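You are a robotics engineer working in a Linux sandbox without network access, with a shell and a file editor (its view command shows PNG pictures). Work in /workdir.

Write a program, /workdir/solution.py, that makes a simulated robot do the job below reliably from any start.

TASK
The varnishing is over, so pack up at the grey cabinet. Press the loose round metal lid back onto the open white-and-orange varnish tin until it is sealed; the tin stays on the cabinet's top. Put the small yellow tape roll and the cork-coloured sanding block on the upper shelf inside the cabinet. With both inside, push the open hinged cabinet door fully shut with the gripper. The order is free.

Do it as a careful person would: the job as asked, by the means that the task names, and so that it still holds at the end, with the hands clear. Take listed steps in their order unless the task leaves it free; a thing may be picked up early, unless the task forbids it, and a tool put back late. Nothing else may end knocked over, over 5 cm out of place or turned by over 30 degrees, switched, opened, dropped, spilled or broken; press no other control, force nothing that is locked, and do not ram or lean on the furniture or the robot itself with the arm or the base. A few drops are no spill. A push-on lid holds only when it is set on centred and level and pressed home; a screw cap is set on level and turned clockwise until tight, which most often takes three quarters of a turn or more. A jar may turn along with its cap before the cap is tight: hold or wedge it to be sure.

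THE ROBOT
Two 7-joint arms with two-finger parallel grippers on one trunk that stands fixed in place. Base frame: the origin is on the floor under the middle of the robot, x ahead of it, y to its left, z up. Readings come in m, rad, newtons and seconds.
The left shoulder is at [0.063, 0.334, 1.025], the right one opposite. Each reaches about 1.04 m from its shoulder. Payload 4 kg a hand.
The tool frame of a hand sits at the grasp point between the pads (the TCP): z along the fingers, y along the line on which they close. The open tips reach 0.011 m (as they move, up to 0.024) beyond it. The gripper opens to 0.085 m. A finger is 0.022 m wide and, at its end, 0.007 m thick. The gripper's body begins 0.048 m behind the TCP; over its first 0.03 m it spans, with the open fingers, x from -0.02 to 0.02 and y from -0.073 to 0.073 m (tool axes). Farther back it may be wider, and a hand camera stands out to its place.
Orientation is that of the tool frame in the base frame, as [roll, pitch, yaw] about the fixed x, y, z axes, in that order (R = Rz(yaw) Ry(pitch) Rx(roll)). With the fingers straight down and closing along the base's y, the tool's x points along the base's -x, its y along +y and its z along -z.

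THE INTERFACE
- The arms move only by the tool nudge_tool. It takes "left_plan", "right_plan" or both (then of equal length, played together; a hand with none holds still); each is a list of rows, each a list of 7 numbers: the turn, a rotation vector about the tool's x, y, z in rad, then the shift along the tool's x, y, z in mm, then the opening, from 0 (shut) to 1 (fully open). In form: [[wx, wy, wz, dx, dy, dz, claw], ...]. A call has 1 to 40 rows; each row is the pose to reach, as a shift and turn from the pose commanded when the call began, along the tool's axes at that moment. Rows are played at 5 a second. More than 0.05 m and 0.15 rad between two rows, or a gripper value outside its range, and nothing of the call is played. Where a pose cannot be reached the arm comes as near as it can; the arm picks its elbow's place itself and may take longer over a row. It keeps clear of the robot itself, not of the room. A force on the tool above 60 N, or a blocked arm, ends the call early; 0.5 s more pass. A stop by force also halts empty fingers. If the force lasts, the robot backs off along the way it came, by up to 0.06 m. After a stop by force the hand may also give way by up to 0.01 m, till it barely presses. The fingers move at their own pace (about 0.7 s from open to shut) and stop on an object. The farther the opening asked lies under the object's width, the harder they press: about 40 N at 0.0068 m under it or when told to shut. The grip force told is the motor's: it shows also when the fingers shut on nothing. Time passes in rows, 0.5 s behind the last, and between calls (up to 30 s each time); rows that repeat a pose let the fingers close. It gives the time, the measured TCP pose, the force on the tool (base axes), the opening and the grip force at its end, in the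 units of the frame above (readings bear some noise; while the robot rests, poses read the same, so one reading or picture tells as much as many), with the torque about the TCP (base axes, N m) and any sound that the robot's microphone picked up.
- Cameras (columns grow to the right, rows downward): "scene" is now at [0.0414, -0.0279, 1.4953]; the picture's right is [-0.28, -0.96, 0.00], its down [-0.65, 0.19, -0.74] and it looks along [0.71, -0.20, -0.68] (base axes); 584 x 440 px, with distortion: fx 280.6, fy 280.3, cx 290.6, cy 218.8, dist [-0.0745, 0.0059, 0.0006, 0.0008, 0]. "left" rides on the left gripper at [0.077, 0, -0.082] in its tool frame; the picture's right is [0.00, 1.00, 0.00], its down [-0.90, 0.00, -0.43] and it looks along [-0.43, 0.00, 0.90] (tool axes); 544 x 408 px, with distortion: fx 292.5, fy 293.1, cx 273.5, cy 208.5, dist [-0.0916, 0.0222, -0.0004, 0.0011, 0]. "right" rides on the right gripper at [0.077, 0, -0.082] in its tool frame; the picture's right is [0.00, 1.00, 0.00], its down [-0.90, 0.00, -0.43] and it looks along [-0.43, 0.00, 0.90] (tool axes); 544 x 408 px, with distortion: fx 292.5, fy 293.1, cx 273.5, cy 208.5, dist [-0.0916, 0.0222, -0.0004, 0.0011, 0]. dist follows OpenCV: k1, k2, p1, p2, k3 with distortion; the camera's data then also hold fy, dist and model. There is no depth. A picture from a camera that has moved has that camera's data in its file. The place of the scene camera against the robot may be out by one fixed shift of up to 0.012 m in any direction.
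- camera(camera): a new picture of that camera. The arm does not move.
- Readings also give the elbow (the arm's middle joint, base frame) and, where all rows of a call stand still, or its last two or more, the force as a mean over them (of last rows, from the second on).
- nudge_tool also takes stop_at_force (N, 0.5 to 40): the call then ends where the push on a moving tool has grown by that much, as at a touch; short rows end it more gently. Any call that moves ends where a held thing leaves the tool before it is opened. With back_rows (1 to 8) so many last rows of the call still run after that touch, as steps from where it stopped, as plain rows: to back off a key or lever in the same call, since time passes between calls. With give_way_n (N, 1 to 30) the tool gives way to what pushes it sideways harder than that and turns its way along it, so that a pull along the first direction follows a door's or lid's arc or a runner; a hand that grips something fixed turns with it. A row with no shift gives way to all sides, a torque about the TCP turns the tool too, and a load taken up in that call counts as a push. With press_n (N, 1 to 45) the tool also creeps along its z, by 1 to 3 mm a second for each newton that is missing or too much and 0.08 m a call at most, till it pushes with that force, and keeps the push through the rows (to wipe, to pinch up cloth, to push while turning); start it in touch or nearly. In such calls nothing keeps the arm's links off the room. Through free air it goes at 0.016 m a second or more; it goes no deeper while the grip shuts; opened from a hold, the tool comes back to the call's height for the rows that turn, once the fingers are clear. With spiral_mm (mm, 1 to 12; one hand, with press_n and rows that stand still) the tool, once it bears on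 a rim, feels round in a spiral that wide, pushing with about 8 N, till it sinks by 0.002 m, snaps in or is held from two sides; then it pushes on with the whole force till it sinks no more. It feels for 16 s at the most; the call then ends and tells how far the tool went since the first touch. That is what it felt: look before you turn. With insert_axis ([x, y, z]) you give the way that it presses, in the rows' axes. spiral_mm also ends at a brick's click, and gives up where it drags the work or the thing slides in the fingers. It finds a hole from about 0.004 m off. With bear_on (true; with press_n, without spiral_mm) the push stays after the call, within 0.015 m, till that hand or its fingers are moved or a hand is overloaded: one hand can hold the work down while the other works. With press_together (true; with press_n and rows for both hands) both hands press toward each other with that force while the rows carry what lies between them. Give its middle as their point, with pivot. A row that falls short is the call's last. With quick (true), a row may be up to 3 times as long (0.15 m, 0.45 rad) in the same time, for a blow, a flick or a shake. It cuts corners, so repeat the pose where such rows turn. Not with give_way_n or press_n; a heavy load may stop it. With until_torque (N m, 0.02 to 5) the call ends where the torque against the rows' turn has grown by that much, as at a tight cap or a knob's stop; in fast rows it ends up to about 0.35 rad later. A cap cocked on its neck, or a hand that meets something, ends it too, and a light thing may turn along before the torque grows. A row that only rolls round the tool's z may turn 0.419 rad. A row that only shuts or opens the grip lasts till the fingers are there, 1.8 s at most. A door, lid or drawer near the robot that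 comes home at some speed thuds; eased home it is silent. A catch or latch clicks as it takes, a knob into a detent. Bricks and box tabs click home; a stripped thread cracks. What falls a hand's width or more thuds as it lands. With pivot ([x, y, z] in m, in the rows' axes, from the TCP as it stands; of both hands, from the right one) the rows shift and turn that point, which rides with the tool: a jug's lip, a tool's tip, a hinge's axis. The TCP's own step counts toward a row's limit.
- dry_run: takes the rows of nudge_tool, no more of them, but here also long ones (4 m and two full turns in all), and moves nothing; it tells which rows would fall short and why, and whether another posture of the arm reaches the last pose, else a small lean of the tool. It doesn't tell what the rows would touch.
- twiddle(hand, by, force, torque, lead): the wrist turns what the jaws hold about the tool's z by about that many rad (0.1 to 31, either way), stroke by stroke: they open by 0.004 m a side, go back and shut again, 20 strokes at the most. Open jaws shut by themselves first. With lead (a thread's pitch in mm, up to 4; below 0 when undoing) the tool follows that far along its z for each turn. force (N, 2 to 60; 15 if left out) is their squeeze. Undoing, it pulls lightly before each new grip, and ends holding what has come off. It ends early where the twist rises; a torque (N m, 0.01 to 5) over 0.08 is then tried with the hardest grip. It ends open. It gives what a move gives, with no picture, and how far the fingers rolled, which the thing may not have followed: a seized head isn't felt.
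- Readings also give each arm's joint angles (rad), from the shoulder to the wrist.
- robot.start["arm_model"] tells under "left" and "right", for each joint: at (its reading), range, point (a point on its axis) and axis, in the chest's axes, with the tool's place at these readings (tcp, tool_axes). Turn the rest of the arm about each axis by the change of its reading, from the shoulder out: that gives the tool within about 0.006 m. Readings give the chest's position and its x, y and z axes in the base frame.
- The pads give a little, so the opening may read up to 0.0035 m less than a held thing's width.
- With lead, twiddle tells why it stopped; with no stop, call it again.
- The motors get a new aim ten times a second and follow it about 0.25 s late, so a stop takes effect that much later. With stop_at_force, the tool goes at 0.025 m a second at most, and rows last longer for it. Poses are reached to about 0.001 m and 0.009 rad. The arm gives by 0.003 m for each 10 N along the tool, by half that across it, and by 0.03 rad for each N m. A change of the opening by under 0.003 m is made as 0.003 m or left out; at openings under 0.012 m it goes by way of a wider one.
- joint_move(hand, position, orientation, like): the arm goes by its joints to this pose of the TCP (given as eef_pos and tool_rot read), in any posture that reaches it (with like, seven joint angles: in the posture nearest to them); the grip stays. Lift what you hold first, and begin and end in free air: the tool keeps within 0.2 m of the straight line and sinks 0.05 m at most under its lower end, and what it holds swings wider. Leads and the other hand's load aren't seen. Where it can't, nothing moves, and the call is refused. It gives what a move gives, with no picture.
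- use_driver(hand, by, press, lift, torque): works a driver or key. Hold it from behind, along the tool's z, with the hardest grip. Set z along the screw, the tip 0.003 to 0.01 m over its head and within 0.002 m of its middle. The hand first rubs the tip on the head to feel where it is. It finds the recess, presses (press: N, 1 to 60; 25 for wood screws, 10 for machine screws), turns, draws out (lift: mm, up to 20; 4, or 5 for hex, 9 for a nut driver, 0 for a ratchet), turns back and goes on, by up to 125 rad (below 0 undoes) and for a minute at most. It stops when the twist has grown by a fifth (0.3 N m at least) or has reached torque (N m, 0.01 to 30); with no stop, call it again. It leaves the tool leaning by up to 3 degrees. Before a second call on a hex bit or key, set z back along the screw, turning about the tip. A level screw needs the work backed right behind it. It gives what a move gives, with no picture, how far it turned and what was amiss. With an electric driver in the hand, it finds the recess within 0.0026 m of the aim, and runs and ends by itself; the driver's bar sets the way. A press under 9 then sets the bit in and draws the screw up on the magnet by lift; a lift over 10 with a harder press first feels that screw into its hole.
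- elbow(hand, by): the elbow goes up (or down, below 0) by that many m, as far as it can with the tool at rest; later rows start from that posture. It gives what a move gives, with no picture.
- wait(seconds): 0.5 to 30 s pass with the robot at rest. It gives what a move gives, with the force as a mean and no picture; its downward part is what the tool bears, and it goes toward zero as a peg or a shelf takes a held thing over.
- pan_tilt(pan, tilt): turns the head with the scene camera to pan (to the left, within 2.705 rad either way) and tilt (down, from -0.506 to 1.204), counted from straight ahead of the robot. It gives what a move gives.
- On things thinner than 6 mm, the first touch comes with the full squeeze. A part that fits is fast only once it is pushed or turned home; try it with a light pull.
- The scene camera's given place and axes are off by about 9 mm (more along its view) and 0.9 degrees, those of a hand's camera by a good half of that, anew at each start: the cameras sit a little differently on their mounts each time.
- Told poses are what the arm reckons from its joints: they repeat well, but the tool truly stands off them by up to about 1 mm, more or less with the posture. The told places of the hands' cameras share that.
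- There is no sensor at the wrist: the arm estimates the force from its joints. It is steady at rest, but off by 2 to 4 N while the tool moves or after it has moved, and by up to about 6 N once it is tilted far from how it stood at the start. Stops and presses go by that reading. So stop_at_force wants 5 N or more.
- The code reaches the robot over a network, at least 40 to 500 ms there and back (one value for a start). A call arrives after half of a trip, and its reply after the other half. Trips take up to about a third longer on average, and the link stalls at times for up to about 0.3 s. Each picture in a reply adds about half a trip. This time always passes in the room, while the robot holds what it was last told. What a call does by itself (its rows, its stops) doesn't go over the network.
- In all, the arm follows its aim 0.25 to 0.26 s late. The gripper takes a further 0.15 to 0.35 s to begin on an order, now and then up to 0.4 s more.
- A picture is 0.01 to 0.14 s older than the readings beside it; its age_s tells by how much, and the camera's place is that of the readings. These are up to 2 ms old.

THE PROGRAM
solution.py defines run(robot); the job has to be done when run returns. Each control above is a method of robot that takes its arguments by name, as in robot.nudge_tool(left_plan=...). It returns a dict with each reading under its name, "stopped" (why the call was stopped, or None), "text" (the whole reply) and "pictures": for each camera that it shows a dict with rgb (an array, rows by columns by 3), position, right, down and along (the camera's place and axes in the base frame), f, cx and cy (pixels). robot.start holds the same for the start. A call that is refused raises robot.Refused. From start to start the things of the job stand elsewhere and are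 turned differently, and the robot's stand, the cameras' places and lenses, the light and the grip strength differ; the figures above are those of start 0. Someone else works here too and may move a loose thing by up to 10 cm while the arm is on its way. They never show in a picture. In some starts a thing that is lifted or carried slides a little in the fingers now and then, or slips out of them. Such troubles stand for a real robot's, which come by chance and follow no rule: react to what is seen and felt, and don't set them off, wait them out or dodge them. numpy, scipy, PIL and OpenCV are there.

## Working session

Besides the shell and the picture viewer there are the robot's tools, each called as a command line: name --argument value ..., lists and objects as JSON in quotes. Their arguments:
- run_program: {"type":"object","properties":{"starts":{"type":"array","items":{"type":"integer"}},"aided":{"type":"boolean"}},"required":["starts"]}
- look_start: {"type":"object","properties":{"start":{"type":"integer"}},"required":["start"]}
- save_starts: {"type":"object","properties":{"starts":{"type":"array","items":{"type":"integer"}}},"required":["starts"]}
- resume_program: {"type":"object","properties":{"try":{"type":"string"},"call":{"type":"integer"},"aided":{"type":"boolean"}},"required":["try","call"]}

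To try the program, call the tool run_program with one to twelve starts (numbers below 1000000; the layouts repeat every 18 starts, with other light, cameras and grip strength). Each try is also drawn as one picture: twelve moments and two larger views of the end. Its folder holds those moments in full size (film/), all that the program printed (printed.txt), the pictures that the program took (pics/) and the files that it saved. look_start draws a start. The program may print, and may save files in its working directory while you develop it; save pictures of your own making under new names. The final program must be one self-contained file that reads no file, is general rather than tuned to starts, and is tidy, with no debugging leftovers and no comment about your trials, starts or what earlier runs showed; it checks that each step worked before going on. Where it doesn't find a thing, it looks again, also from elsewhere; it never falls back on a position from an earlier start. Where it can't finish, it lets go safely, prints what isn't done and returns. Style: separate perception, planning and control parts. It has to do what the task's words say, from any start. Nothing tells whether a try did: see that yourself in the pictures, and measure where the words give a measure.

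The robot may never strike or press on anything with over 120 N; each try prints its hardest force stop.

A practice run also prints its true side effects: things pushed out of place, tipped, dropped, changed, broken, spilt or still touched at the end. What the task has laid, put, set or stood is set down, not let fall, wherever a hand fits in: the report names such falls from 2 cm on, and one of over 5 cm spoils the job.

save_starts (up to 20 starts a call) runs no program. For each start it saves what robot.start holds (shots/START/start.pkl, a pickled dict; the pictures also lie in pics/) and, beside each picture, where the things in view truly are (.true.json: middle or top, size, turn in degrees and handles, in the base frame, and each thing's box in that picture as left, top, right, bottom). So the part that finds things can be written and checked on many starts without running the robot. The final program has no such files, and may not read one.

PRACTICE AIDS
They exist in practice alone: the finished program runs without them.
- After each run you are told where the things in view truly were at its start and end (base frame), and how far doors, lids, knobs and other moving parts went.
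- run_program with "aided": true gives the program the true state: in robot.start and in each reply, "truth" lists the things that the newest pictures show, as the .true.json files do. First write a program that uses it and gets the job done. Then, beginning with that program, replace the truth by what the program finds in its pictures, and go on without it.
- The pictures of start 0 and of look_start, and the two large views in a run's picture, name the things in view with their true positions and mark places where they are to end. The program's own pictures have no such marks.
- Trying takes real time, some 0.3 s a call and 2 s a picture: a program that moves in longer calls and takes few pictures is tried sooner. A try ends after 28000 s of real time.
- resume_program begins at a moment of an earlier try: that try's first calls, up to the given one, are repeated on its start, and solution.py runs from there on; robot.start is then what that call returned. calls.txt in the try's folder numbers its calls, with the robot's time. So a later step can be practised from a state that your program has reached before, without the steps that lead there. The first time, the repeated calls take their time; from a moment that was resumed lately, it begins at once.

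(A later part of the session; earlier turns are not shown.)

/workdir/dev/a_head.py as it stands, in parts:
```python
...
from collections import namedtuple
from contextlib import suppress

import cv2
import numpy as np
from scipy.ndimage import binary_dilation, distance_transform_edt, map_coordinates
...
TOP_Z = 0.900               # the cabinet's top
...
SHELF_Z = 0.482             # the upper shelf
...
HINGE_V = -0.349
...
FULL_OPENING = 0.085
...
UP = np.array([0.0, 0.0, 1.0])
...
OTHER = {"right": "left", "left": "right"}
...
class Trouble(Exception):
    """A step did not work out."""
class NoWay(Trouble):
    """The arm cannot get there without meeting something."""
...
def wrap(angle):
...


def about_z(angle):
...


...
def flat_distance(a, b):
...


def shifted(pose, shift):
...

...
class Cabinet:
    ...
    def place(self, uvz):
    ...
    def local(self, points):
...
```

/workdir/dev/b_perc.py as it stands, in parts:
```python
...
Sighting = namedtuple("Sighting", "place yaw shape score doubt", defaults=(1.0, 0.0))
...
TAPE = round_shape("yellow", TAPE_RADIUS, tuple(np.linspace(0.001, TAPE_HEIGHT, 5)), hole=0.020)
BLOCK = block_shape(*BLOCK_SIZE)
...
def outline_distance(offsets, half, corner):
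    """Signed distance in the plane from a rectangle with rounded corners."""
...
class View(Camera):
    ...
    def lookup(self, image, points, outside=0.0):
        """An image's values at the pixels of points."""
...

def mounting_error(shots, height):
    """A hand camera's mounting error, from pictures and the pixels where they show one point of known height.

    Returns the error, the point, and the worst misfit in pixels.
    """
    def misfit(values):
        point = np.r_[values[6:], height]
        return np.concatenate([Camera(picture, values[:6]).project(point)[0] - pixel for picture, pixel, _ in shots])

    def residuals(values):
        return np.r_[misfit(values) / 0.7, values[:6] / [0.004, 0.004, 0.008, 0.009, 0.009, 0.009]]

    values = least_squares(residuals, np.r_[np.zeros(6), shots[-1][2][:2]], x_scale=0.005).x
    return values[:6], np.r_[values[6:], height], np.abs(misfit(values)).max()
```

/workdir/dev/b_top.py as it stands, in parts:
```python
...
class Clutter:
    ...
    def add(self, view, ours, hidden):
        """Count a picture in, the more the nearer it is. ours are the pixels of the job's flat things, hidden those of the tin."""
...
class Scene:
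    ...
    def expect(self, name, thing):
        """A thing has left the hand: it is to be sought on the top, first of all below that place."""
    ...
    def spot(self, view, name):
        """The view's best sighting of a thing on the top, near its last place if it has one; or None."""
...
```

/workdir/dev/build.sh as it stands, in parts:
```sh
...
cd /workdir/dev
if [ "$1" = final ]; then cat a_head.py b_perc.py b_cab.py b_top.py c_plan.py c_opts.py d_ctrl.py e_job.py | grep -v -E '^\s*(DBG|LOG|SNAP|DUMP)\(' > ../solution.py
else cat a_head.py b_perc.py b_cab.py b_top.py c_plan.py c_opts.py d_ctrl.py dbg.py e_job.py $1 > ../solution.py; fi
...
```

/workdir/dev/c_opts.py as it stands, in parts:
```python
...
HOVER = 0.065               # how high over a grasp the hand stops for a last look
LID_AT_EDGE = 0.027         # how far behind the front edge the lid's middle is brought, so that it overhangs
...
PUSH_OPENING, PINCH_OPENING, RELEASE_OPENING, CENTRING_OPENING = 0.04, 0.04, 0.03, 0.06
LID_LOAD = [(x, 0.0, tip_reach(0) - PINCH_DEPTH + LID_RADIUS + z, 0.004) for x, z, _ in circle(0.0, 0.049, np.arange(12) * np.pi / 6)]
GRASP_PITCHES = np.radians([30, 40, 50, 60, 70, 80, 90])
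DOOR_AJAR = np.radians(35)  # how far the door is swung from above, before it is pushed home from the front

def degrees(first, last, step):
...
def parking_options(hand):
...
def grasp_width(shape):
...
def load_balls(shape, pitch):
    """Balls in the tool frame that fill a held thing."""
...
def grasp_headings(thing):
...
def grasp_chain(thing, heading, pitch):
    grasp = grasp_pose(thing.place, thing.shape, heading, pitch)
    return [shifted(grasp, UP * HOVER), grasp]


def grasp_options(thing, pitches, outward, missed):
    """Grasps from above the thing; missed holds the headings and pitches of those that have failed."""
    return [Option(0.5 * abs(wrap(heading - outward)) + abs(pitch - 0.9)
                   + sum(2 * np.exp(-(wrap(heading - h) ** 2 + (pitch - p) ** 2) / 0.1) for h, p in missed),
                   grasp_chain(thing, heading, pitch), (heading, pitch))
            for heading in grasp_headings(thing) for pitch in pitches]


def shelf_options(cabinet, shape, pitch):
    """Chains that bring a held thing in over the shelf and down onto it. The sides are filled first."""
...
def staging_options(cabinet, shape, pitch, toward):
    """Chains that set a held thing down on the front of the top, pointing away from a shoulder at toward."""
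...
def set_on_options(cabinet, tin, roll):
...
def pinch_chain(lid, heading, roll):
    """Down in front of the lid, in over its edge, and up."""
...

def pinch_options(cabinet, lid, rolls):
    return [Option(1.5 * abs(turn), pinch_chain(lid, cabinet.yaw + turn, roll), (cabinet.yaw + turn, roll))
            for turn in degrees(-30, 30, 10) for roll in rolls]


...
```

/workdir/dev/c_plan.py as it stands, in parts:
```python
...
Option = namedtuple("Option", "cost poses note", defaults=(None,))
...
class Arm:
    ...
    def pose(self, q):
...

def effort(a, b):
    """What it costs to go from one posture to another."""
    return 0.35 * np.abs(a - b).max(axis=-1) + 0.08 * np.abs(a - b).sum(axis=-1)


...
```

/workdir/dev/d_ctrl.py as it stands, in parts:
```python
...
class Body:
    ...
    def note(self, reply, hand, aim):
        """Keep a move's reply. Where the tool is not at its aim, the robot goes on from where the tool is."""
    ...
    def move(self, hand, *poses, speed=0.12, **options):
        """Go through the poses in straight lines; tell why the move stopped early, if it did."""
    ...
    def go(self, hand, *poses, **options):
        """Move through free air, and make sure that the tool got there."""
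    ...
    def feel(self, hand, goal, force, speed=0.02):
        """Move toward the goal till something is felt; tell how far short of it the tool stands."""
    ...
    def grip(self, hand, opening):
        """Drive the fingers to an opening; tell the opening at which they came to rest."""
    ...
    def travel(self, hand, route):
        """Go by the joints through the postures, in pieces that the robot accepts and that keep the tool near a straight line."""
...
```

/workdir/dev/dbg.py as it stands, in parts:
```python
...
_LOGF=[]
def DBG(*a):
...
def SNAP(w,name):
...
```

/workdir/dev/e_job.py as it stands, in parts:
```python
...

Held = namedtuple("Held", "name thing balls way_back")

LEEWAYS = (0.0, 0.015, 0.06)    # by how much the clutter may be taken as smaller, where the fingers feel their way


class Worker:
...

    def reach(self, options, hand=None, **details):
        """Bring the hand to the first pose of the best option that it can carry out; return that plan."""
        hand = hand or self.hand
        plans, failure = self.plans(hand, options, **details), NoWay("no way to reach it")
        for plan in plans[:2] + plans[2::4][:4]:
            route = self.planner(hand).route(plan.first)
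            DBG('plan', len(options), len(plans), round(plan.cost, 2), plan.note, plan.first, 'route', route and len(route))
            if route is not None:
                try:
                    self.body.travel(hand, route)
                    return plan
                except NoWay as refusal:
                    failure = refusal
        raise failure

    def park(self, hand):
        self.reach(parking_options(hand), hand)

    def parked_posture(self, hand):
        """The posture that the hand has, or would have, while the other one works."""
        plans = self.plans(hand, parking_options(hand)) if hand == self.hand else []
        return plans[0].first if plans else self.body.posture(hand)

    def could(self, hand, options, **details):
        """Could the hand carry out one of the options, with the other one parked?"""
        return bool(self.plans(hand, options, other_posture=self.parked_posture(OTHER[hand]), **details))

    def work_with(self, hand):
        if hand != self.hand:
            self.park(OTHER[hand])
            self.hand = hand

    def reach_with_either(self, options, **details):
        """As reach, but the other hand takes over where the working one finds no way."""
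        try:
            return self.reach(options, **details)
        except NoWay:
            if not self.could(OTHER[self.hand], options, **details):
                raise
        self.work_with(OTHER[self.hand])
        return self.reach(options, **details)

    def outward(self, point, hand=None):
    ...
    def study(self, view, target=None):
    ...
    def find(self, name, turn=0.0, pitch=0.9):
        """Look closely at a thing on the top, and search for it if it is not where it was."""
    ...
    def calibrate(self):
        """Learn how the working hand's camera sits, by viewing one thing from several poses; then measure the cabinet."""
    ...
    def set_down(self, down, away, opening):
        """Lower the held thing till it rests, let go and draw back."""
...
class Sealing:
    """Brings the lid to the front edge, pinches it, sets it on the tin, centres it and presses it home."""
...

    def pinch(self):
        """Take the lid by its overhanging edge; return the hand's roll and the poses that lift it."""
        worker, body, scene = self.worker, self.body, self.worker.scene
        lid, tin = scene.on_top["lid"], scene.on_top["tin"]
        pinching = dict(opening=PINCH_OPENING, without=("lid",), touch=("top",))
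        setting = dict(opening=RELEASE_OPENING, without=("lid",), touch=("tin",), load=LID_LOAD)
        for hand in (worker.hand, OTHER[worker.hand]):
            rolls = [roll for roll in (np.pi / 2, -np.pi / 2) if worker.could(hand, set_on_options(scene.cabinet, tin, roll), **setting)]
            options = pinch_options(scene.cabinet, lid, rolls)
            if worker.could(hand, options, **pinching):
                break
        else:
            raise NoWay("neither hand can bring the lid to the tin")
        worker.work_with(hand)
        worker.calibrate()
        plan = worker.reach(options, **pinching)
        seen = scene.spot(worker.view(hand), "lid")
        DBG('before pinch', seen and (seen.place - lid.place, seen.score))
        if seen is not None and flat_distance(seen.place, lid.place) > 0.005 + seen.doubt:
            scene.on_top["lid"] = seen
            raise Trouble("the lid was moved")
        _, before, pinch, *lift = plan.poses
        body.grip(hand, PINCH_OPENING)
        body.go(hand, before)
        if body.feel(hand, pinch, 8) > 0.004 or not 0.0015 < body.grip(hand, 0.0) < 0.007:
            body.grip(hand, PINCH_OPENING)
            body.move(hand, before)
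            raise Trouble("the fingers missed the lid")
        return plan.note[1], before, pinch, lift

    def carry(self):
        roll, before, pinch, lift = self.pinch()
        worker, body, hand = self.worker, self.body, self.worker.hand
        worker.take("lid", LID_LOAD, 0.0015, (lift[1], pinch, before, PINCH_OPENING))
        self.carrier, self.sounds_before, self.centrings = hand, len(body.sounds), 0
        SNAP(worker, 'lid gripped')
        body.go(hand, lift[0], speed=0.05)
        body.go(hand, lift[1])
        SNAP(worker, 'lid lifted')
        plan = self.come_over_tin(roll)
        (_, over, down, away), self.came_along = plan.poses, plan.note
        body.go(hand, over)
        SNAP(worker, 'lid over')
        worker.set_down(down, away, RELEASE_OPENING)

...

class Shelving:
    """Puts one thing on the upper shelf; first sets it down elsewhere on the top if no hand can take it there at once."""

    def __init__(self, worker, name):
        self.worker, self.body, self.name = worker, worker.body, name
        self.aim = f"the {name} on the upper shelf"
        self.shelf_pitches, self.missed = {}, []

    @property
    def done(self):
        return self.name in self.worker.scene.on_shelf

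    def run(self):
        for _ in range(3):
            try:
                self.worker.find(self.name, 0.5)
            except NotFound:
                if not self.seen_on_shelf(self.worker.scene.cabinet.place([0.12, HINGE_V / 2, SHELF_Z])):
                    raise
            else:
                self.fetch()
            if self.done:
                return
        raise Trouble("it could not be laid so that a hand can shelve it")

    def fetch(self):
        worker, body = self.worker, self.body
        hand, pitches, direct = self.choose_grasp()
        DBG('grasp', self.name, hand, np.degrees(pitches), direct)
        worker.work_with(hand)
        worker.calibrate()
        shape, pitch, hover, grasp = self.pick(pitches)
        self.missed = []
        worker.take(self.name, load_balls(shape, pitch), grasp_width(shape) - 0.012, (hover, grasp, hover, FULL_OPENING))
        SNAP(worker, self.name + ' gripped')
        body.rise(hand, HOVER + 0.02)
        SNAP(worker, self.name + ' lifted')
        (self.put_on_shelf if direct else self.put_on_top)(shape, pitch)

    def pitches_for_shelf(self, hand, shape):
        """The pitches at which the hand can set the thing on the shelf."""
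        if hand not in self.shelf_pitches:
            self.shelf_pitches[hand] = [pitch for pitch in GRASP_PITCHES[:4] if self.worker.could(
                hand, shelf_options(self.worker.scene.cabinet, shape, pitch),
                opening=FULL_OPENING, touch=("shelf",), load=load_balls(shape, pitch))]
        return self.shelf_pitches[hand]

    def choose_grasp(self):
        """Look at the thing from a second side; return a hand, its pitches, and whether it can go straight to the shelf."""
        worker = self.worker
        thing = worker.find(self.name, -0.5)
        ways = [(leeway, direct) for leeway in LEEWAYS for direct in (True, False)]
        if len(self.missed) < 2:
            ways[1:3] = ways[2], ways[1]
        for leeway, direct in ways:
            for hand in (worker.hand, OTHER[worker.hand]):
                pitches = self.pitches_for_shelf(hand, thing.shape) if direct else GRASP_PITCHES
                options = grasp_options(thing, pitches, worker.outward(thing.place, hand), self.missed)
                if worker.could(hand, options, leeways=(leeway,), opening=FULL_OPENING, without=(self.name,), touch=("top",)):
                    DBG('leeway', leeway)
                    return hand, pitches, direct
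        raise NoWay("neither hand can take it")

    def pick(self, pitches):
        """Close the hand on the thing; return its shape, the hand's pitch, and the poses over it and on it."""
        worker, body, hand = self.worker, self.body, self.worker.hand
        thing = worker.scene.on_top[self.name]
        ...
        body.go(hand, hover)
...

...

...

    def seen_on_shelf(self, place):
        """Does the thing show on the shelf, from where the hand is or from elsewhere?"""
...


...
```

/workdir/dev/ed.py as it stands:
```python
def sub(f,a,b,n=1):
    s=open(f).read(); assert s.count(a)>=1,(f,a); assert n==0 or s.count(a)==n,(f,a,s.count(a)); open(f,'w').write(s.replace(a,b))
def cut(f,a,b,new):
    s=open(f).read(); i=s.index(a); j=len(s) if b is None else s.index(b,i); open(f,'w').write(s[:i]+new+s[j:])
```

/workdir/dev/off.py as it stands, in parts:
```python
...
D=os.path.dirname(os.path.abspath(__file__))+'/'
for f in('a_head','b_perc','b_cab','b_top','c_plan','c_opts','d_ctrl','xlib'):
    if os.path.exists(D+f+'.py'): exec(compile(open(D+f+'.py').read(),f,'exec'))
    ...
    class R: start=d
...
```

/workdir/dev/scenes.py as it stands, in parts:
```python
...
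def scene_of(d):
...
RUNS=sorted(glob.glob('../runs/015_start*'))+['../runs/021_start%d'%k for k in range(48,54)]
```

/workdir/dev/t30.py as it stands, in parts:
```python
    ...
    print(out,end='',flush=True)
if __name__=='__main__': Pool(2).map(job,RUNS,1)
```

```bash
cd /workdir/dev && python - <<'E'
from ed import *
sub('a_head.py','from contextlib import suppress\n','from contextlib import suppress\nfrom functools import lru_cache\nfrom itertools import product\n')
sub('c_opts.py','''    return [shifted(grasp, UP * HOVER), grasp]
''','''    return [shifted(grasp, UP * HOVER), grasp, shifted(grasp, UP * HOVER)]
''')
sub('c_opts.py','''def grasp_options(thing, pitches, outward, missed):''','''def grasp_options(thing, pitch, outward, missed):''')
sub('c_opts.py','''            for heading in grasp_headings(thing) for pitch in pitches]''','''            for heading in grasp_headings(thing)]''')
sub('c_opts.py','''GRASP_PITCHES = np.radians([30, 40, 50, 60, 70, 80, 90])
''','''GRASP_PITCHES = np.radians([30, 40, 50, 60, 75, 90])
SHELF_PITCHES = GRASP_PITCHES[:4]
''')
sub('c_plan.py','''

def effort(a, b):''','''

def best_pair(takes, puts, posture):
    """Of the plans for taking a thing and those for putting it down, the two that go best together; and their cost."""
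    from_here = [take.cost + 0.3 * effort(posture, take.first) for take in takes]
    between_them = effort(np.array([take.last for take in takes])[:, None], np.array([put.first for put in puts]))
    costs = np.add.outer(from_here, [put.cost for put in puts]) + 2 * between_them
    take, put = np.unravel_index(costs.argmin(), costs.shape)
    return takes[take], puts[put], costs.min()


def effort(a, b):''')
sub('b_perc.py','''def mounting_error(''','''class Hold:
    """How a thing looks to the camera of the hand that has just closed on it."""

    def __init__(self, view, pose, thing):
        shape = thing.shape
        face = np.mgrid[-1:1:61j, -1:1:61j, 0:1].reshape(3, -1).T * np.r_[shape.half + 0.006, 0]
        face = face[outline_distance(face[:, :2], shape.half, shape.corner) < 0.006]
        face = thing.place + UP * shape.heights[-1] + face @ about_z(thing.yaw).T
        face = face[view.lookup(view.free.astype(np.float32), face) > 0.9]
        self.face, self.up, self.look = (face - pose.p) @ pose.R, UP @ pose.R, view.lookup(self.warmth(view), face)

    @staticmethod
    def warmth(view):
        smooth = cv2.GaussianBlur(view.rgb, (0, 0), 1.2)
        return (smooth[..., 0] - smooth[..., 2]) / (smooth.sum(axis=2) + 15)

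    def has_slid(self, view, pose):
        """Has the thing sunk or tipped in the fingers since, by more than a little?"""
        warmth, depths = self.warmth(view), np.arange(0.0, 0.031, 0.002)
        likeness = [np.corrcoef(self.look, view.lookup(warmth, pose.p + (self.face - self.up * depth) @ pose.R.T))[0, 1] for depth in depths]
        DBG('held: sunk', depths[np.argmax(likeness)], round(max(likeness), 2), round(likeness[0], 2))
        return depths[np.argmax(likeness)] > 0.005 or likeness[0] < 0.7


def mounting_error(''')

sub('e_job.py','''Held = namedtuple("Held", "name thing balls way_back")
''','''Held = namedtuple("Held", "name thing balls way_back")
Carry = namedtuple("Carry", "hand load take put route sway")
''')
sub('e_job.py','''where the fingers feel their way
''','''where the fingers feel their way
SWAYS = (1.0, 4.0)              # how unsteadily a thing may be carried; the second only where the first allows no route
''')
cut('e_job.py','    def reach(self, options, hand=None','    def work_with(','''    def reach(self, options, hand=None, **details):
        """Bring the hand to the first pose of the best option that it can carry out; return that plan."""
        hand = hand or self.hand
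        plans, failure = self.plans(hand, options, **details), NoWay("no way to reach it")
        for sway, plan in product(SWAYS if self.held else (np.inf,), plans[:2] + plans[2::4][:4]):
            try:
                DBG('plan', len(options), len(plans), round(plan.cost, 2), plan.note, plan.first, sway)
                self.body.travel(hand, self.route(hand, plan.first, sway=sway))
                return plan
            except NoWay as refusal:
                DBG('NO ROUTE', refusal)
                failure = refusal
        raise failure

    def route(self, hand, posture, **details):
        route = self.planner(hand).route(posture, **details)
        if route is None:
            raise NoWay("no free route leads there")
        return route

    def park(self, hand):
        self.reach(parking_options(hand), hand)

    def parked_posture(self, hand):
        """The posture that the hand has, or would have, while the other one works."""
        plans = self.plans(hand, parking_options(hand)) if hand == self.hand else []
        return plans[0].first if plans else self.body.posture(hand)

    def prospects(self, hand, options, **details):
        """The plans that the hand would have, with the other one parked."""
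        return self.plans(hand, options, other_posture=self.parked_posture(OTHER[hand]), **details)

    def best_carry(self, name, holds, sway):
        """The best way to take a thing, carry it and put it down; or None.

        holds has, for each way of holding it: the hand, the balls that it then fills, and the plans for taking and for putting.
        """
        pairs = [(hand, load, *best_pair(takes, puts, self.body.posture(hand))) for hand, load, takes, puts in holds if takes and puts]
        for hand, load, take, put, cost in sorted(pairs, key=lambda pair: pair[-1] + 0.7 * (pair[0] != self.hand))[:4]:
            planner = self.planner(hand, without=(name,), load=load, other_posture=self.parked_posture(OTHER[hand]))
            route = planner.route(put.first, take.last, sway)
            DBG('carry', name, hand, round(cost, 2), take.note, put.note, 'sway', sway, 'route', route and len(route))
            if route is not None:
                return Carry(hand, load, take, put, route, sway)
        return None

    def begin(self, carry):
        """Bring the carry's hand to where it starts to take the thing."""
        self.work_with(carry.hand)
        self.calibrate()
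        self.body.travel(carry.hand, self.route(carry.hand, carry.take.first))

''')
sub('e_job.py','if not self.could(OTHER[self.hand], options, **details):','if not self.prospects(OTHER[self.hand], options, **details):')

cut('e_job.py','    def pinch(self):','        seen = scene.spot(worker.view(hand), "lid")\n        DBG(\'before pinch','''    def choose_carry(self):
        worker, scene = self.worker, self.worker.scene
        holds = [(hand, LID_LOAD,
                  worker.prospects(hand, pinch_options(scene.cabinet, scene.on_top["lid"], roll),
                                   opening=PINCH_OPENING, without=("lid",), touch=("top",)),
                  worker.prospects(hand, set_on_options(scene.cabinet, scene.on_top["tin"], roll),
                                   opening=RELEASE_OPENING, without=("lid",), touch=("tin",), load=LID_LOAD))
                 for hand in HANDS for roll in (np.pi / 2, -np.pi / 2)]
        for sway in SWAYS:
            carry = worker.best_carry("lid", holds, sway)
            if carry is not None:
                return carry
        raise NoWay("neither hand can bring the lid to the tin")

    def pinch(self):
        """Take the lid by its overhanging edge; return the hand's roll and the poses before it, on it and over it."""
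        worker, body, scene = self.worker, self.body, self.worker.scene
        lid, carry = scene.on_top["lid"], self.choose_carry()
        hand, plan = carry.hand, carry.take
        worker.begin(carry)
''')
sub('e_job.py','return plan.note[1], before, pinch, lift','return plan.note, before, pinch, lift')
sub('c_opts.py','''def pinch_options(cabinet, lid, rolls):
    return [Option(1.5 * abs(turn), pinch_chain(lid, cabinet.yaw + turn, roll), (cabinet.yaw + turn, roll))
            for turn in degrees(-30, 30, 10) for roll in rolls]
''','''def pinch_options(cabinet, lid, roll):
    return [Option(1.5 * abs(turn), pinch_chain(lid, cabinet.yaw + turn, roll), roll) for turn in degrees(-30, 30, 10)]
''')
for s in ("        SNAP(worker, 'lid gripped')\n","        SNAP(worker, 'lid lifted')\n","        SNAP(worker, 'lid over')\n"): sub('e_job.py',s,'')

cut('e_job.py','class Shelving:','    def seen_on_shelf(','''class Shelving:
    """Puts one thing on the upper shelf; first sets it down elsewhere on the top if no hand can take it there at once."""

    def __init__(self, worker, name):
        self.worker, self.body, self.name = worker, worker.body, name
        self.aim = f"the {name} on the upper shelf"
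        self.missed = []            # the headings and pitches of the grasps that have failed where it lies now
        self.stagings = 0           # how often it has been set down elsewhere on the top
        self.regrips = 0            # how often it has been let go again because it sat badly in the fingers

    @property
    def done(self):
        return self.name in self.worker.scene.on_shelf

    def run(self):
        for _ in range(3):
            try:
                self.worker.find(self.name, 0.5)
            except NotFound:
                if not self.seen_on_shelf(self.worker.scene.cabinet.place([0.12, HINGE_V / 2, SHELF_Z])):
                    raise
            else:
                self.fetch(self.worker.find(self.name, -0.5))
            if self.done:
                return
        raise Trouble("it could not be laid so that a hand can shelve it")

    def fetch(self, thing):
        worker, body = self.worker, self.body
        carry, to_shelf = self.choose_carry(thing)
        hand = carry.hand
        self.missed.append(carry.take.note)
        worker.begin(carry)
        hold, hover, grasp = self.pick(thing, *carry.take.note)
        self.missed = []
        worker.take(self.name, carry.load, grasp_width(thing.shape) - 0.012, (hover, grasp, hover, FULL_OPENING))
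        SNAP(worker, self.name + ' gripped')
        body.go(hand, hover)
        for posture in worker.route(hand, carry.put.first, sway=carry.sway, known=carry.route):
            # As long as it can be put back on the top, a thing that has slid is taken anew.
            if self.regrips < 3 and body.pose(hand).p[2] > TOP_Z and hold.has_slid(worker.view(hand), body.pose(hand)):
                self.regrips += 1
                raise Trouble("it slid in the fingers")
            SNAP(worker, self.name + ' carried')
            body.travel(hand, [posture])
        SNAP(worker, self.name + ' arrived')
        (self.put_on_shelf if to_shelf else self.put_on_top)(carry.put, thing.shape)

    def choose_carry(self, thing):
        """The most careful carry that is possible, and whether it goes straight to the shelf."""
        worker, cabinet, shape = self.worker, self.worker.scene.cabinet, thing.shape

        @lru_cache(None)
        def takes(hand, pitch, leeway):
            options = grasp_options(thing, pitch, worker.outward(thing.place, hand), self.missed)
            return worker.prospects(hand, options, leeways=(leeway,), opening=FULL_OPENING, without=(self.name,), touch=("top",))

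        @lru_cache(None)
        def puts(hand, pitch, to_shelf):
            if to_shelf:
                options = shelf_options(cabinet, shape, pitch) if pitch in SHELF_PITCHES else []
            else:
                taker = max(HANDS, key=lambda each: sum(len(puts(each, slope, True)) for slope in SHELF_PITCHES))
                options = staging_options(cabinet, shape, pitch, self.body.arms[taker].shoulder)
            return worker.prospects(hand, options, opening=FULL_OPENING, without=(self.name,), touch=("shelf" if to_shelf else "top",),
                                    load=load_balls(shape, pitch))

        def risk(way):
            to_shelf, leeway, sway = way
            return (0 if to_shelf else 2 + 3 * self.stagings) + leeway * (100 + 50 * len(self.missed)) + sway

        for to_shelf, leeway, sway in sorted(product((True, False), LEEWAYS, SWAYS), key=risk):
            holds = [(hand, load_balls(shape, pitch), takes(hand, pitch, leeway), puts(hand, pitch, to_shelf))
                     for hand in HANDS for pitch in GRASP_PITCHES if takes(hand, pitch, leeway)]
            carry = worker.best_carry(self.name, holds, sway)
            if carry is not None:
                DBG('grasp', self.name, carry.hand, np.degrees(carry.take.note), to_shelf, leeway, sway)
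                return carry, to_shelf
        raise NoWay("neither hand can take it")

    def pick(self, thing, heading, pitch):
        """Take a last look at the thing and close the hand on it; return its hold, and the poses over it and on it."""
        worker, body, hand = self.worker, self.body, self.worker.hand
        seen = worker.study(worker.view(hand), self.name)
        turn = np.pi if seen is None or seen.shape is not thing.shape else min(wrap(grasp_headings(seen) - heading), key=abs)
        if abs(turn) > 0.15 or flat_distance(seen.place, thing.place) > 0.008 + seen.doubt + thing.doubt:
            self.missed = self.missed if seen is None else []
            raise Trouble("it no longer lay where it was seen")
        hover, grasp, _ = grasp_chain(seen, heading + turn, pitch)
        body.go(hand, hover)
        width = grasp_width(seen.shape)
        if body.feel(hand, grasp, 8, speed=0.025) < 0.005 and width - 0.008 < body.grip(hand, 0.0) < width + 0.005:
            view = worker.view(hand)
            gripped = worker.scene.spot(view, self.name)
            DBG('held: gripped', gripped and (gripped.place - seen.place, gripped.score))
            if self.regrips >= 3 or (gripped is not None and flat_distance(gripped.place, seen.place) < 0.012):
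                return Hold(view, body.pose(hand), seen), hover, grasp
            self.regrips += 1
        body.grip(hand, FULL_OPENING)
        body.move(hand, hover)
        raise Trouble("the fingers missed it")

    def put_on_shelf(self, plan, shape):
        worker, body, hand = self.worker, self.body, self.worker.hand
        outside, over, down = plan.poses
        try:
            body.go(hand, over, speed=0.18)
            worker.set_down(down, over, FULL_OPENING)
            worker.scene.on_shelf[self.name] = Sighting(*plan.note, shape, doubt=0.02)
        finally:
            body.move(hand, outside)
        self.seen_on_shelf(plan.note[0])

    def put_on_top(self, plan, shape):
        over, down = plan.poses
        self.worker.set_down(down, over, FULL_OPENING)
        self.worker.scene.expect(self.name, Sighting(*plan.note, shape))
        self.stagings += 1

''')
E
grep -n "could(" e_job.py; ./build.sh; sed -i 's/^for f in(/DBG=lambda *a:None\nfor f in(/' off.py
cat > t31.py <<'E'
from scenes import *
from multiprocessing import Pool
import io,contextlib,rep
def job(d):
    w=scene_of(d); s=w.scene; w.hand='right'; buf=io.StringIO(); rep._LOGF[:]=[buf]
    for n in('tape','block'):
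        th=s.on_top[n]; th=s.on_top[n]=th._replace(shape=dict(tape=TAPE,block=BLOCK)[n]); sh=Shelving(w,n)
        for k in range(3):
            t=time.time()
            try: c,direct=sh.choose_carry(s.on_top[n])
            except NoWay: print('NOWAY',n,file=buf); break
            t1=time.time(); r=w.planner(c.hand).route(c.take.first)
            print('   t%.0f approach'%(t1-t),r and len(r),'t%.0f'%(time.time()-t1),file=buf)
            if direct: s.on_shelf[n]=Sighting(*c.put.note,th.shape,doubt=0.005); del s.on_top[n]; break
            s.on_top[n]=Sighting(*c.put.note,th.shape,doubt=0.002); sh.stagings+=1
    s.cabinet.door=0; l=s.cabinet.local(s.on_top['lid'].place); s.on_top['lid']=s.on_top['lid']._replace(place=s.cabinet.place([LID_AT_EDGE,l[1],TOP_Z]))
    try: c=Sealing(w).choose_carry(); r=w.planner(c.hand).route(c.take.first); print('   approach',r and len(r),file=buf)
    except NoWay: print('NOWAY lid',file=buf)
    out=re.sub(r'np.float64|array|[()]','',buf.getvalue()); out=re.sub(r'(\.\d\d)\d+',r'\1',out)
    print('##',d[-2:]); print('\n'.join(l for l in out.split('\n') if not l.startswith('carry') or 'None' in l or ' lid ' in l).replace('\n   ',' '),end='',flush=True)
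if __name__=='__main__': Pool(2).map(job,RUNS,1)
E
time python t31.py
```

```text
2047 ../solution.py
## 36
grasp tape right [30. 50.] True 0.01 1.0 t7 approach 2 t0
grasp block right [38. 40.] True 0.01 1.0 t9 approach 2 t0
carry lid right 1.07 1.57 -0.00 sway 1.0 route 1 approach 2
## 37
carry tape right 2.46 0.87, 0.69 [ 0.81, -0.04,  0.48 ], 0.52 sway 1.0 route None
grasp tape right [50. 50.] True 0.0 1.0 t13 approach 2 t2
grasp block right [88. 40.] True 0.0 1.0 t8 approach 2 t4
carry lid right 3.39 1.57 1.04 sway 1.0 route 1 approach 1
## 38
grasp tape right [50. 50.] True 0.0 1.0 t11 approach 2 t0
carry block left 5.38 5.53, 1.04 [0.63, 0.08, 0.48], 0.78 sway 1.0 route None
grasp block left [137.  50.] True 0.01 1.0 t10 approach 1 t0
carry lid left 3.12 1.57 0.78 sway 1.0 route 1 approach 2
## 39
grasp tape right [-30.  40.] True 0.0 1.0 t5 approach 2 t0
grasp block right [ 8. 50.] True 0.0 1.0 t9 approach 1 t0
carry lid right 2.56 -1.57 -0.78 sway 1.0 route 1 approach 2
## 40
grasp tape left [-20.  50.] True 0.0 1.0 t6 approach 2 t0
grasp block right [124.  50.] True 0.01 1.0 t8 approach 1 t0
carry lid left 3.07 1.57 0.26 sway 1.0 route 1 approach 1
## 42
grasp tape right [20. 40.] True 0.0 1.0 t8 approach 3 t1
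grasp block left [36. 50.] True 0.01 1.0 t7 approach 1 t0
carry lid right 1.11 1.57 -0.00 sway 1.0 route 1 approach 2
## 41
grasp tape right [50. 50.] True 0.0 1.0 t9 approach 2 t0
carry block left 5.97 5.68, 1.04 [0.63, 0.08 , 0.48 ], 0.78 sway 1.0 route None
carry block left 4.88 5.68, 0.87 [0.63, 0.08 , 0.48 ], 0.52 sway 1.0 route None
carry block left 5.7 5.68, 1.04 [0.63, 0.08 , 0.48 ], 0.78 sway 1.0 route None
grasp block left [326.  75.] False 0.0 1.0 t11 approach 3 t1
grasp block right [66.92 50.    ] True 0.0 1.0 t9 approach 1 t0
carry lid right 3.37 1.57 0.26 sway 1.0 route 1 approach 1
## 44
grasp tape right [50. 50.] True 0.0 1.0 t10 approach 3 t0
grasp block left [11. 60.] True 0.0 1.0 t3 approach 2 t0
carry lid right 1.83 -1.57 0.26 sway 1.0 route 1 approach 1
## 43
grasp tape left [40. 40.] True 0.0 1.0 t9 approach 2 t0
grasp block right [31. 50.] True 0.0 1.0 t8 approach 2 t0
carry lid left 2.25 1.57 0.52 sway 1.0 route 1 approach 2
## 45
grasp tape right [30. 50.] True 0.0 1.0 t10 approach 2 t0
grasp block left [132.  50.] True 0.0 1.0 t7 approach 1 t0
carry lid right 1.73 1.57 0.26 sway 1.0 route 1 approach 2
## 46
grasp tape right [20. 40.] True 0.0 1.0 t8 approach 2 t0
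grasp block left [332.  60.] False 0.0 1.0 t5 approach 2 t0
grasp block right [34.66 40.    ] True 0.0 1.0 t7 approach 1 t0
carry lid right 1.13 1.57 -0.00 sway 1.0 route 1 approach 2
## 47
grasp tape right [20. 40.] True 0.0 1.0 t9 approach 2 t0
grasp block left [154.  50.] True 0.01 1.0 t6 approach 2 t0
carry lid right 1.73 1.57 0.25 sway 1.0 route 1 approach 1
## 48
grasp tape right [30. 40.] True 0.0 1.0 t11 approach 3 t0
grasp block right [93. 40.] True 0.0 1.0 t8 approach 2 t0
carry lid right 2.23 -1.57 0.26 sway 1.0 route 1 approach 2
## 49
carry tape right 2.94 0.34, 0.69 [ 0.74, -0.04,  0.48 ], 0.52 sway 1.0 route None
grasp tape right [30. 30.] True 0.01 1.0 t14 approach 3 t0
grasp block left [-170.   50.] True 0.0 1.0 t4 approach 3 t0
carry lid left 2.72 -1.57 0.52 sway 1.0 route 1 approach 4
## 50
grasp tape left [-10.  40.] True 0.0 1.0 t6 approach 2 t0
carry block left 5.84 -2.61, 0.87 [0.68, 0.04, 0.48 ], 0.78 sway 1.0 route None
carry block left 6.19 -2.61, 0.69 [0.70, 0.06, 0.48 ], 0.78 sway 1.0 route None
carry block left 6.46 -2.61, 1.04 [0.68, 0.04, 0.48 ], 0.78 sway 1.0 route None
carry block left 8.42 -2.61, 0.52 [0.77, 0.08, 0.48 ], 0.52 sway 1.0 route None
grasp block right [30. 60.] True 0.01 1.0 t11 approach 1 t0
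carry lid right 2.75 1.57 0.78 sway 1.0 route 1 approach 1
## 51
grasp tape right [50. 50.] True 0.0 1.0 t9 approach 1 t0
carry block left 6.87 -2.70, 1.04 [0.74, 0.11, 0.48 ], 0.78 sway 1.0 route None
grasp block right [25. 60.] True 0.01 1.0 t7 approach 1 t0
carry lid right 2.27 1.57 0.00 sway 1.0 route 1 approach 1
## 52
grasp tape right [30. 40.] True 0.0 1.0 t10 approach 3 t0
grasp block left [147.  50.] True 0.0 1.0 t5 approach 3 t2
carry lid left 3.21 1.57 0.26 sway 1.0 route 1 approach 1
## 53
grasp tape left [50. 50.] True 0.0 1.0 t7 approach 2 t0
grasp block left [140.  40.] True 0.01 1.0 t6 approach 2 t0
carry lid right 1.84 1.57 0.52 sway 1.0 route 1 approach 2
real	3m0.429s
user	5m50.509s
sys	0m0.634s
```

run_program --starts '[52,47,38,50,43,53,39,46,41,51]' --aided true

```text
start 52: the program ran to its end; ended at 451 s after 182 calls; force stops 0; side effects: none; picture: runs/022_start52/film.png
truly, at the start (base frame, m): wood varnish tin middle [0.759, -0.036, 0.958], turned 22.0 degrees; insulating tape middle [0.71, 0.294, 0.909], turned -40.0 degrees; top grey cabinet shelf top [0.626, 0.272, 0.482], turned -45.0 degrees; sanding block middle [0.381, 0.411, 0.915], turned -33.0 degrees; right grey cabinet door middle [0.598, -0.28, 0.47], turned to 100.0 degrees (shut 0.0, open 105.0); lid middle [0.462, 0.188, 0.902], turned -45.0 degrees
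truly, at the end (base frame, m): wood varnish tin middle [0.759, -0.036, 0.958], turned 22.0 degrees; right grey cabinet door middle [0.588, -0.013, 0.47], turned to -0.0 degrees (shut 0.0, open 105.0)
truly, parts that move: right grey cabinet door turns from 0 (shut) to 105 (open) degrees: 100 at the start, 0 to 100 on the way, -0 at the end; left grey cabinet door turns from 0 (shut) to 105 (open) degrees: 0 at the start, 0 to 0 on the way, 0 at the end
Done: the tape on the upper shelf.
Done: the block on the upper shelf.
Done: the door shut.
Done: the lid pressed onto the tin.

start 47: the program ran to its end; ended at 462 s after 174 calls; force stops 0; side effects: none; picture: runs/022_start47/film.png
truly, at the start (base frame, m): wood varnish tin middle [0.817, -0.021, 0.958], turned 43.0 degrees; insulating tape middle [0.779, 0.113, 0.909], turned -14.0 degrees; sanding block middle [0.412, 0.371, 0.915], turned 154.0 degrees; right grey cabinet door middle [0.739, -0.28, 0.47], turned to 100.0 degrees (shut 0.0, open 105.0); lid middle [0.588, 0.204, 0.902], turned -45.0 degrees; dustpan middle [0.687, 0.472, 0.932], turned -45.0 degrees
truly, at the end (base frame, m): wood varnish tin middle [0.82, -0.02, 0.958], turned 43.0 degrees; insulating tape middle [0.865, 0.004, 0.491], turned 14.0 degrees; top grey cabinet shelf top [0.767, 0.272, 0.482], turned -45.0 degrees; sanding block middle [0.774, 0.144, 0.497], turned 45.0 degrees; right grey cabinet door middle [0.729, -0.013, 0.47], turned to -0.0 degrees (shut 0.0, open 105.0)
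truly, parts that move: right grey cabinet door turns from 0 (shut) to 105 (open) degrees: 100 at the start, -0 to 100 on the way, -0 at the end; left grey cabinet door turns from 0 (shut) to 105 (open) degrees: 0 at the start, 0 to 0 on the way, 0 at the end
To get the block on the upper shelf: it slipped out of the fingers.
Done: the tape on the upper shelf.
Done: the block on the upper shelf.
Done: the door shut.
Done: the lid pressed onto the tin.

start 38: the program ran to its end; ended at 419 s after 167 calls; force stops 0; side effects: none; picture: runs/022_start38/film.png
truly, at the start (base frame, m): wood varnish tin middle [0.653, 0.077, 0.958], turned 8.0 degrees; insulating tape middle [0.57, 0.219, 0.909], turned 132.0 degrees; sanding block middle [0.398, 0.34, 0.915], turned -43.0 degrees; right grey cabinet door middle [0.598, -0.28, 0.47], turned to 100.0 degrees (shut 0.0, open 105.0); lid middle [0.44, 0.211, 0.902], turned -45.0 degrees; dustpan middle [0.539, 0.479, 0.932], turned -45.0 degrees
truly, at the end (base frame, m): wood varnish tin middle [0.653, 0.077, 0.958], turned 8.0 degrees; right grey cabinet door middle [0.588, -0.013, 0.47], turned to -0.0 degrees (shut 0.0, open 105.0)
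truly, parts that move: right grey cabinet door turns from 0 (shut) to 105 (open) degrees: 100 at the start, -0 to 100 on the way, -0 at the end; left grey cabinet door turns from 0 (shut) to 105 (open) degrees: 0 at the start, 0 to 0 on the way, 0 at the end
Done: the tape on the upper shelf.
Done: the block on the upper shelf.
Done: the door shut.
Done: the lid pressed onto the tin.

start 50: the program ran to its end; ended at 429 s after 185 calls; force stops 0; side effects: none; picture: runs/022_start50/film.png
truly, at the start (base frame, m): wood varnish tin middle [0.684, 0.068, 0.958], turned 54.0 degrees; insulating tape middle [0.732, 0.212, 0.909], turned 132.0 degrees; sanding block middle [0.394, 0.231, 0.915], turned -150.0 degrees; right grey cabinet door middle [0.669, -0.35, 0.47], turned to 100.0 degrees (shut 0.0, open 105.0); lid middle [0.524, 0.127, 0.902], turned -45.0 degrees; dustpan middle [0.623, 0.395, 0.932], turned -45.0 degrees
truly, at the end (base frame, m): wood varnish tin middle [0.685, 0.069, 0.958], turned 54.0 degrees; insulating tape middle [0.683, 0.046, 0.491], turned -148.0 degrees; top grey cabinet shelf top [0.696, 0.202, 0.482], turned -45.0 degrees; right grey cabinet door middle [0.659, -0.083, 0.47], turned to -0.0 degrees (shut 0.0, open 105.0)
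truly, parts that move: right grey cabinet door turns from 0 (shut) to 105 (open) degrees: 100 at the start, -0 to 100 on the way, -0 at the end; left grey cabinet door turns from 0 (shut) to 105 (open) degrees: 0 at the start, 0 to 0 on the way, 0 at the end; light switch rocker turns from -7 (shut) to 7 (open) degrees: 7 at the start, 7 to 7 on the way, 7 at the end
To get the block on the upper shelf: it slid in the fingers.
To get the block on the upper shelf: it slipped out of the fingers.
Done: the tape on the upper shelf.
Done: the block on the upper shelf.
Done: the door shut.
Done: the lid pressed onto the tin.

start 43: the program ran to its end; ended at 453 s after 167 calls; force stops 0; side effects: none; picture: runs/022_start43/film.png
truly, at the start (base frame, m): wood varnish tin middle [0.655, 0.098, 0.958], turned 43.0 degrees; insulating tape middle [0.735, 0.339, 0.909], turned 50.0 degrees; top grey cabinet shelf top [0.626, 0.272, 0.482], turned -45.0 degrees; sanding block middle [0.402, 0.296, 0.915], turned 31.0 degrees; right grey cabinet door middle [0.598, -0.28, 0.47], turned to 100.0 degrees (shut 0.0, open 105.0); lid middle [0.463, 0.187, 0.902], turned -45.0 degrees
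truly, at the end (base frame, m): wood varnish tin middle [0.655, 0.098, 0.958], turned 43.0 degrees; right grey cabinet door middle [0.588, -0.013, 0.47], turned to -0.0 degrees (shut 0.0, open 105.0)
truly, parts that move: right grey cabinet door turns from 0 (shut) to 105 (open) degrees: 100 at the start, 0 to 100 on the way, -0 at the end; left grey cabinet door turns from 0 (shut) to 105 (open) degrees: 0 at the start, 0 to 0 on the way, 0 at the end
Done: the tape on the upper shelf.
Done: the block on the upper shelf.
Done: the door shut.
Done: the lid pressed onto the tin.

start 53: the program ran to its end; ended at 447 s after 189 calls; force stops 0; side effects: none; picture: runs/022_start53/film.png
truly, at the start (base frame, m): wood varnish tin middle [0.653, 0.214, 0.958], turned -164.0 degrees; insulating tape middle [0.625, 0.505, 0.909], turned 173.0 degrees; top grey cabinet shelf top [0.626, 0.414, 0.482], turned -45.0 degrees; sanding block middle [0.276, 0.495, 0.915], turned -39.0 degrees; right grey cabinet door middle [0.598, -0.139, 0.47], turned to 100.0 degrees (shut 0.0, open 105.0); lid middle [0.397, 0.395, 0.902], turned -45.0 degrees; dustpan middle [0.496, 0.664, 0.932], turned -45.0 degrees
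truly, at the end (base frame, m): wood varnish tin middle [0.654, 0.214, 0.958], turned -165.0 degrees; insulating tape middle [0.723, 0.142, 0.491], turned 150.0 degrees; top grey cabinet shelf top [0.626, 0.414, 0.482], turned -45.0 degrees; sanding block middle [0.636, 0.284, 0.497], turned -120.0 degrees; right grey cabinet door middle [0.588, 0.129, 0.47], turned to -0.0 degrees (shut 0.0, open 105.0)
truly, parts that move: right grey cabinet door turns from 0 (shut) to 105 (open) degrees: 100 at the start, -0 to 100 on the way, -0 at the end; left grey cabinet door turns from 0 (shut) to 105 (open) degrees: 0 at the start, 0 to 0 on the way, 0 at the end
To get the tape on the upper shelf: it slipped out of the fingers.
Done: the tape on the upper shelf.
Done: the block on the upper shelf.
Done: the door shut.
Done: the lid pressed onto the tin.

start 39: the program ran to its end; ended at 507 s after 239 calls; force stops 0; side effects: none; picture: runs/022_start39/film.png
truly, at the start (base frame, m): wood varnish tin middle [0.73, -0.431, 0.958], turned -126.0 degrees; insulating tape middle [0.929, -0.306, 0.909], turned 1.0 degrees; top grey cabinet shelf top [0.835, -0.35, 0.482], turned -90.0 degrees; sanding block middle [0.682, -0.083, 0.915], turned -172.0 degrees; right grey cabinet door middle [0.425, -0.721, 0.47], turned to 100.0 degrees (shut 0.0, open 105.0); lid middle [0.66, -0.201, 0.902], turned -90.0 degrees
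truly, at the end (base frame, m): wood varnish tin middle [0.732, -0.432, 0.958], turned -126.0 degrees; sanding block middle [0.711, -0.488, 0.497], turned 180.0 degrees; right grey cabinet door middle [0.607, -0.525, 0.47], turned to -0.0 degrees (shut 0.0, open 105.0)
truly, parts that move: right grey cabinet door turns from 0 (shut) to 105 (open) degrees: 100 at the start, -0 to 100 on the way, -0 at the end; left grey cabinet door turns from 0 (shut) to 105 (open) degrees: 0 at the start, 0 to 0 on the way, 0 at the end
To get the lid pressed onto the tin: the lid did not come to the edge.
Done: the tape on the upper shelf.
Done: the block on the upper shelf.
Done: the door shut.
Done: the lid pressed onto the tin.

start 46: the program ran to its end; ended at 683 s after 293 calls; force stops 0; side effects: none; picture: runs/022_start46/film.png
truly, at the start (base frame, m): wood varnish tin middle [0.858, -0.091, 0.958], turned -96.0 degrees; insulating tape middle [0.907, 0.078, 0.909], turned -116.0 degrees; top grey cabinet shelf top [0.985, 0.0, 0.482], turned -90.0 degrees; sanding block middle [0.817, 0.278, 0.915], turned 151.0 degrees; right grey cabinet door middle [0.575, -0.371, 0.47], turned to 100.0 degrees (shut 0.0, open 105.0)
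truly, at the end (base frame, m): wood varnish tin middle [0.858, -0.091, 0.958], turned -96.0 degrees; right grey cabinet door middle [0.757, -0.175, 0.47], turned to -0.0 degrees (shut 0.0, open 105.0)
truly, parts that move: right grey cabinet door turns from 0 (shut) to 105 (open) degrees: 100 at the start, -0 to 100 on the way, -0 at the end; left grey cabinet door turns from 0 (shut) to 105 (open) degrees: 0 at the start, 0 to 0 on the way, 0 at the end
To get the block on the upper shelf: it slid in the fingers.
To get the block on the upper shelf: the fingers missed it.
To get the block on the upper shelf: it slipped out of the fingers.
To get the block on the upper shelf: it slipped out of the fingers.
To get the lid pressed onto the tin: the lid did not come to the edge.
Done: the tape on the upper shelf.
Done: the block on the upper shelf.
Done: the door shut.
Done: the lid pressed onto the tin.

start 41: the program ran to its end; ended at 487 s after 186 calls; force stops 0; side effects: none; picture: runs/022_start41/film.png
truly, at the start (base frame, m): wood varnish tin middle [0.739, 0.018, 0.958], turned 160.0 degrees; insulating tape middle [0.566, 0.194, 0.909], turned 39.0 degrees; top grey cabinet shelf top [0.626, 0.272, 0.482], turned -45.0 degrees; sanding block middle [0.391, 0.383, 0.915], turned -34.0 degrees; right grey cabinet door middle [0.598, -0.28, 0.47], turned to 100.0 degrees (shut 0.0, open 105.0); lid middle [0.431, 0.22, 0.902], turned -45.0 degrees
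truly, at the end (base frame, m): wood varnish tin middle [0.739, 0.018, 0.958], turned 160.0 degrees; right grey cabinet door middle [0.588, -0.012, 0.47], turned to -0.0 degrees (shut 0.0, open 105.0)
truly, parts that move: right grey cabinet door turns from 0 (shut) to 105 (open) degrees: 100 at the start, -0 to 100 on the way, -0 at the end; left grey cabinet door turns from 0 (shut) to 105 (open) degrees: 0 at the start, 0 to 0 on the way, 0 at the end
To get the tape on the upper shelf: the fingers missed it.
Done: the tape on the upper shelf.
Done: the block on the upper shelf.
Done: the door shut.
Done: the lid pressed onto the tin.

start 51: the program ran to its end; ended at 475 s after 185 calls; force stops 0; side effects: none; picture: runs/022_start51/film.png
truly, at the start (base frame, m): wood varnish tin middle [0.926, -0.004, 0.958], turned -140.0 degrees; insulating tape middle [0.637, 0.244, 0.909], turned 178.0 degrees; sanding block middle [0.499, 0.341, 0.915], turned 25.0 degrees; right grey cabinet door middle [0.739, -0.28, 0.47], turned to 100.0 degrees (shut 0.0, open 105.0); lid middle [0.664, 0.128, 0.902], turned -45.0 degrees
truly, at the end (base frame, m): wood varnish tin middle [0.926, -0.003, 0.958], turned -139.0 degrees; sanding block middle [0.868, 0.005, 0.497], turned 30.0 degrees; right grey cabinet door middle [0.729, -0.013, 0.47], turned to -0.0 degrees (shut 0.0, open 105.0)
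truly, parts that move: right grey cabinet door turns from 0 (shut) to 105 (open) degrees: 100 at the start, -0 to 100 on the way, -0 at the end; left grey cabinet door turns from 0 (shut) to 105 (open) degrees: 0 at the start, 0 to 0 on the way, 0 at the end
Done: the tape on the upper shelf.
Done: the block on the upper shelf.
Done: the door shut.
Done: the lid pressed onto the tin.
```

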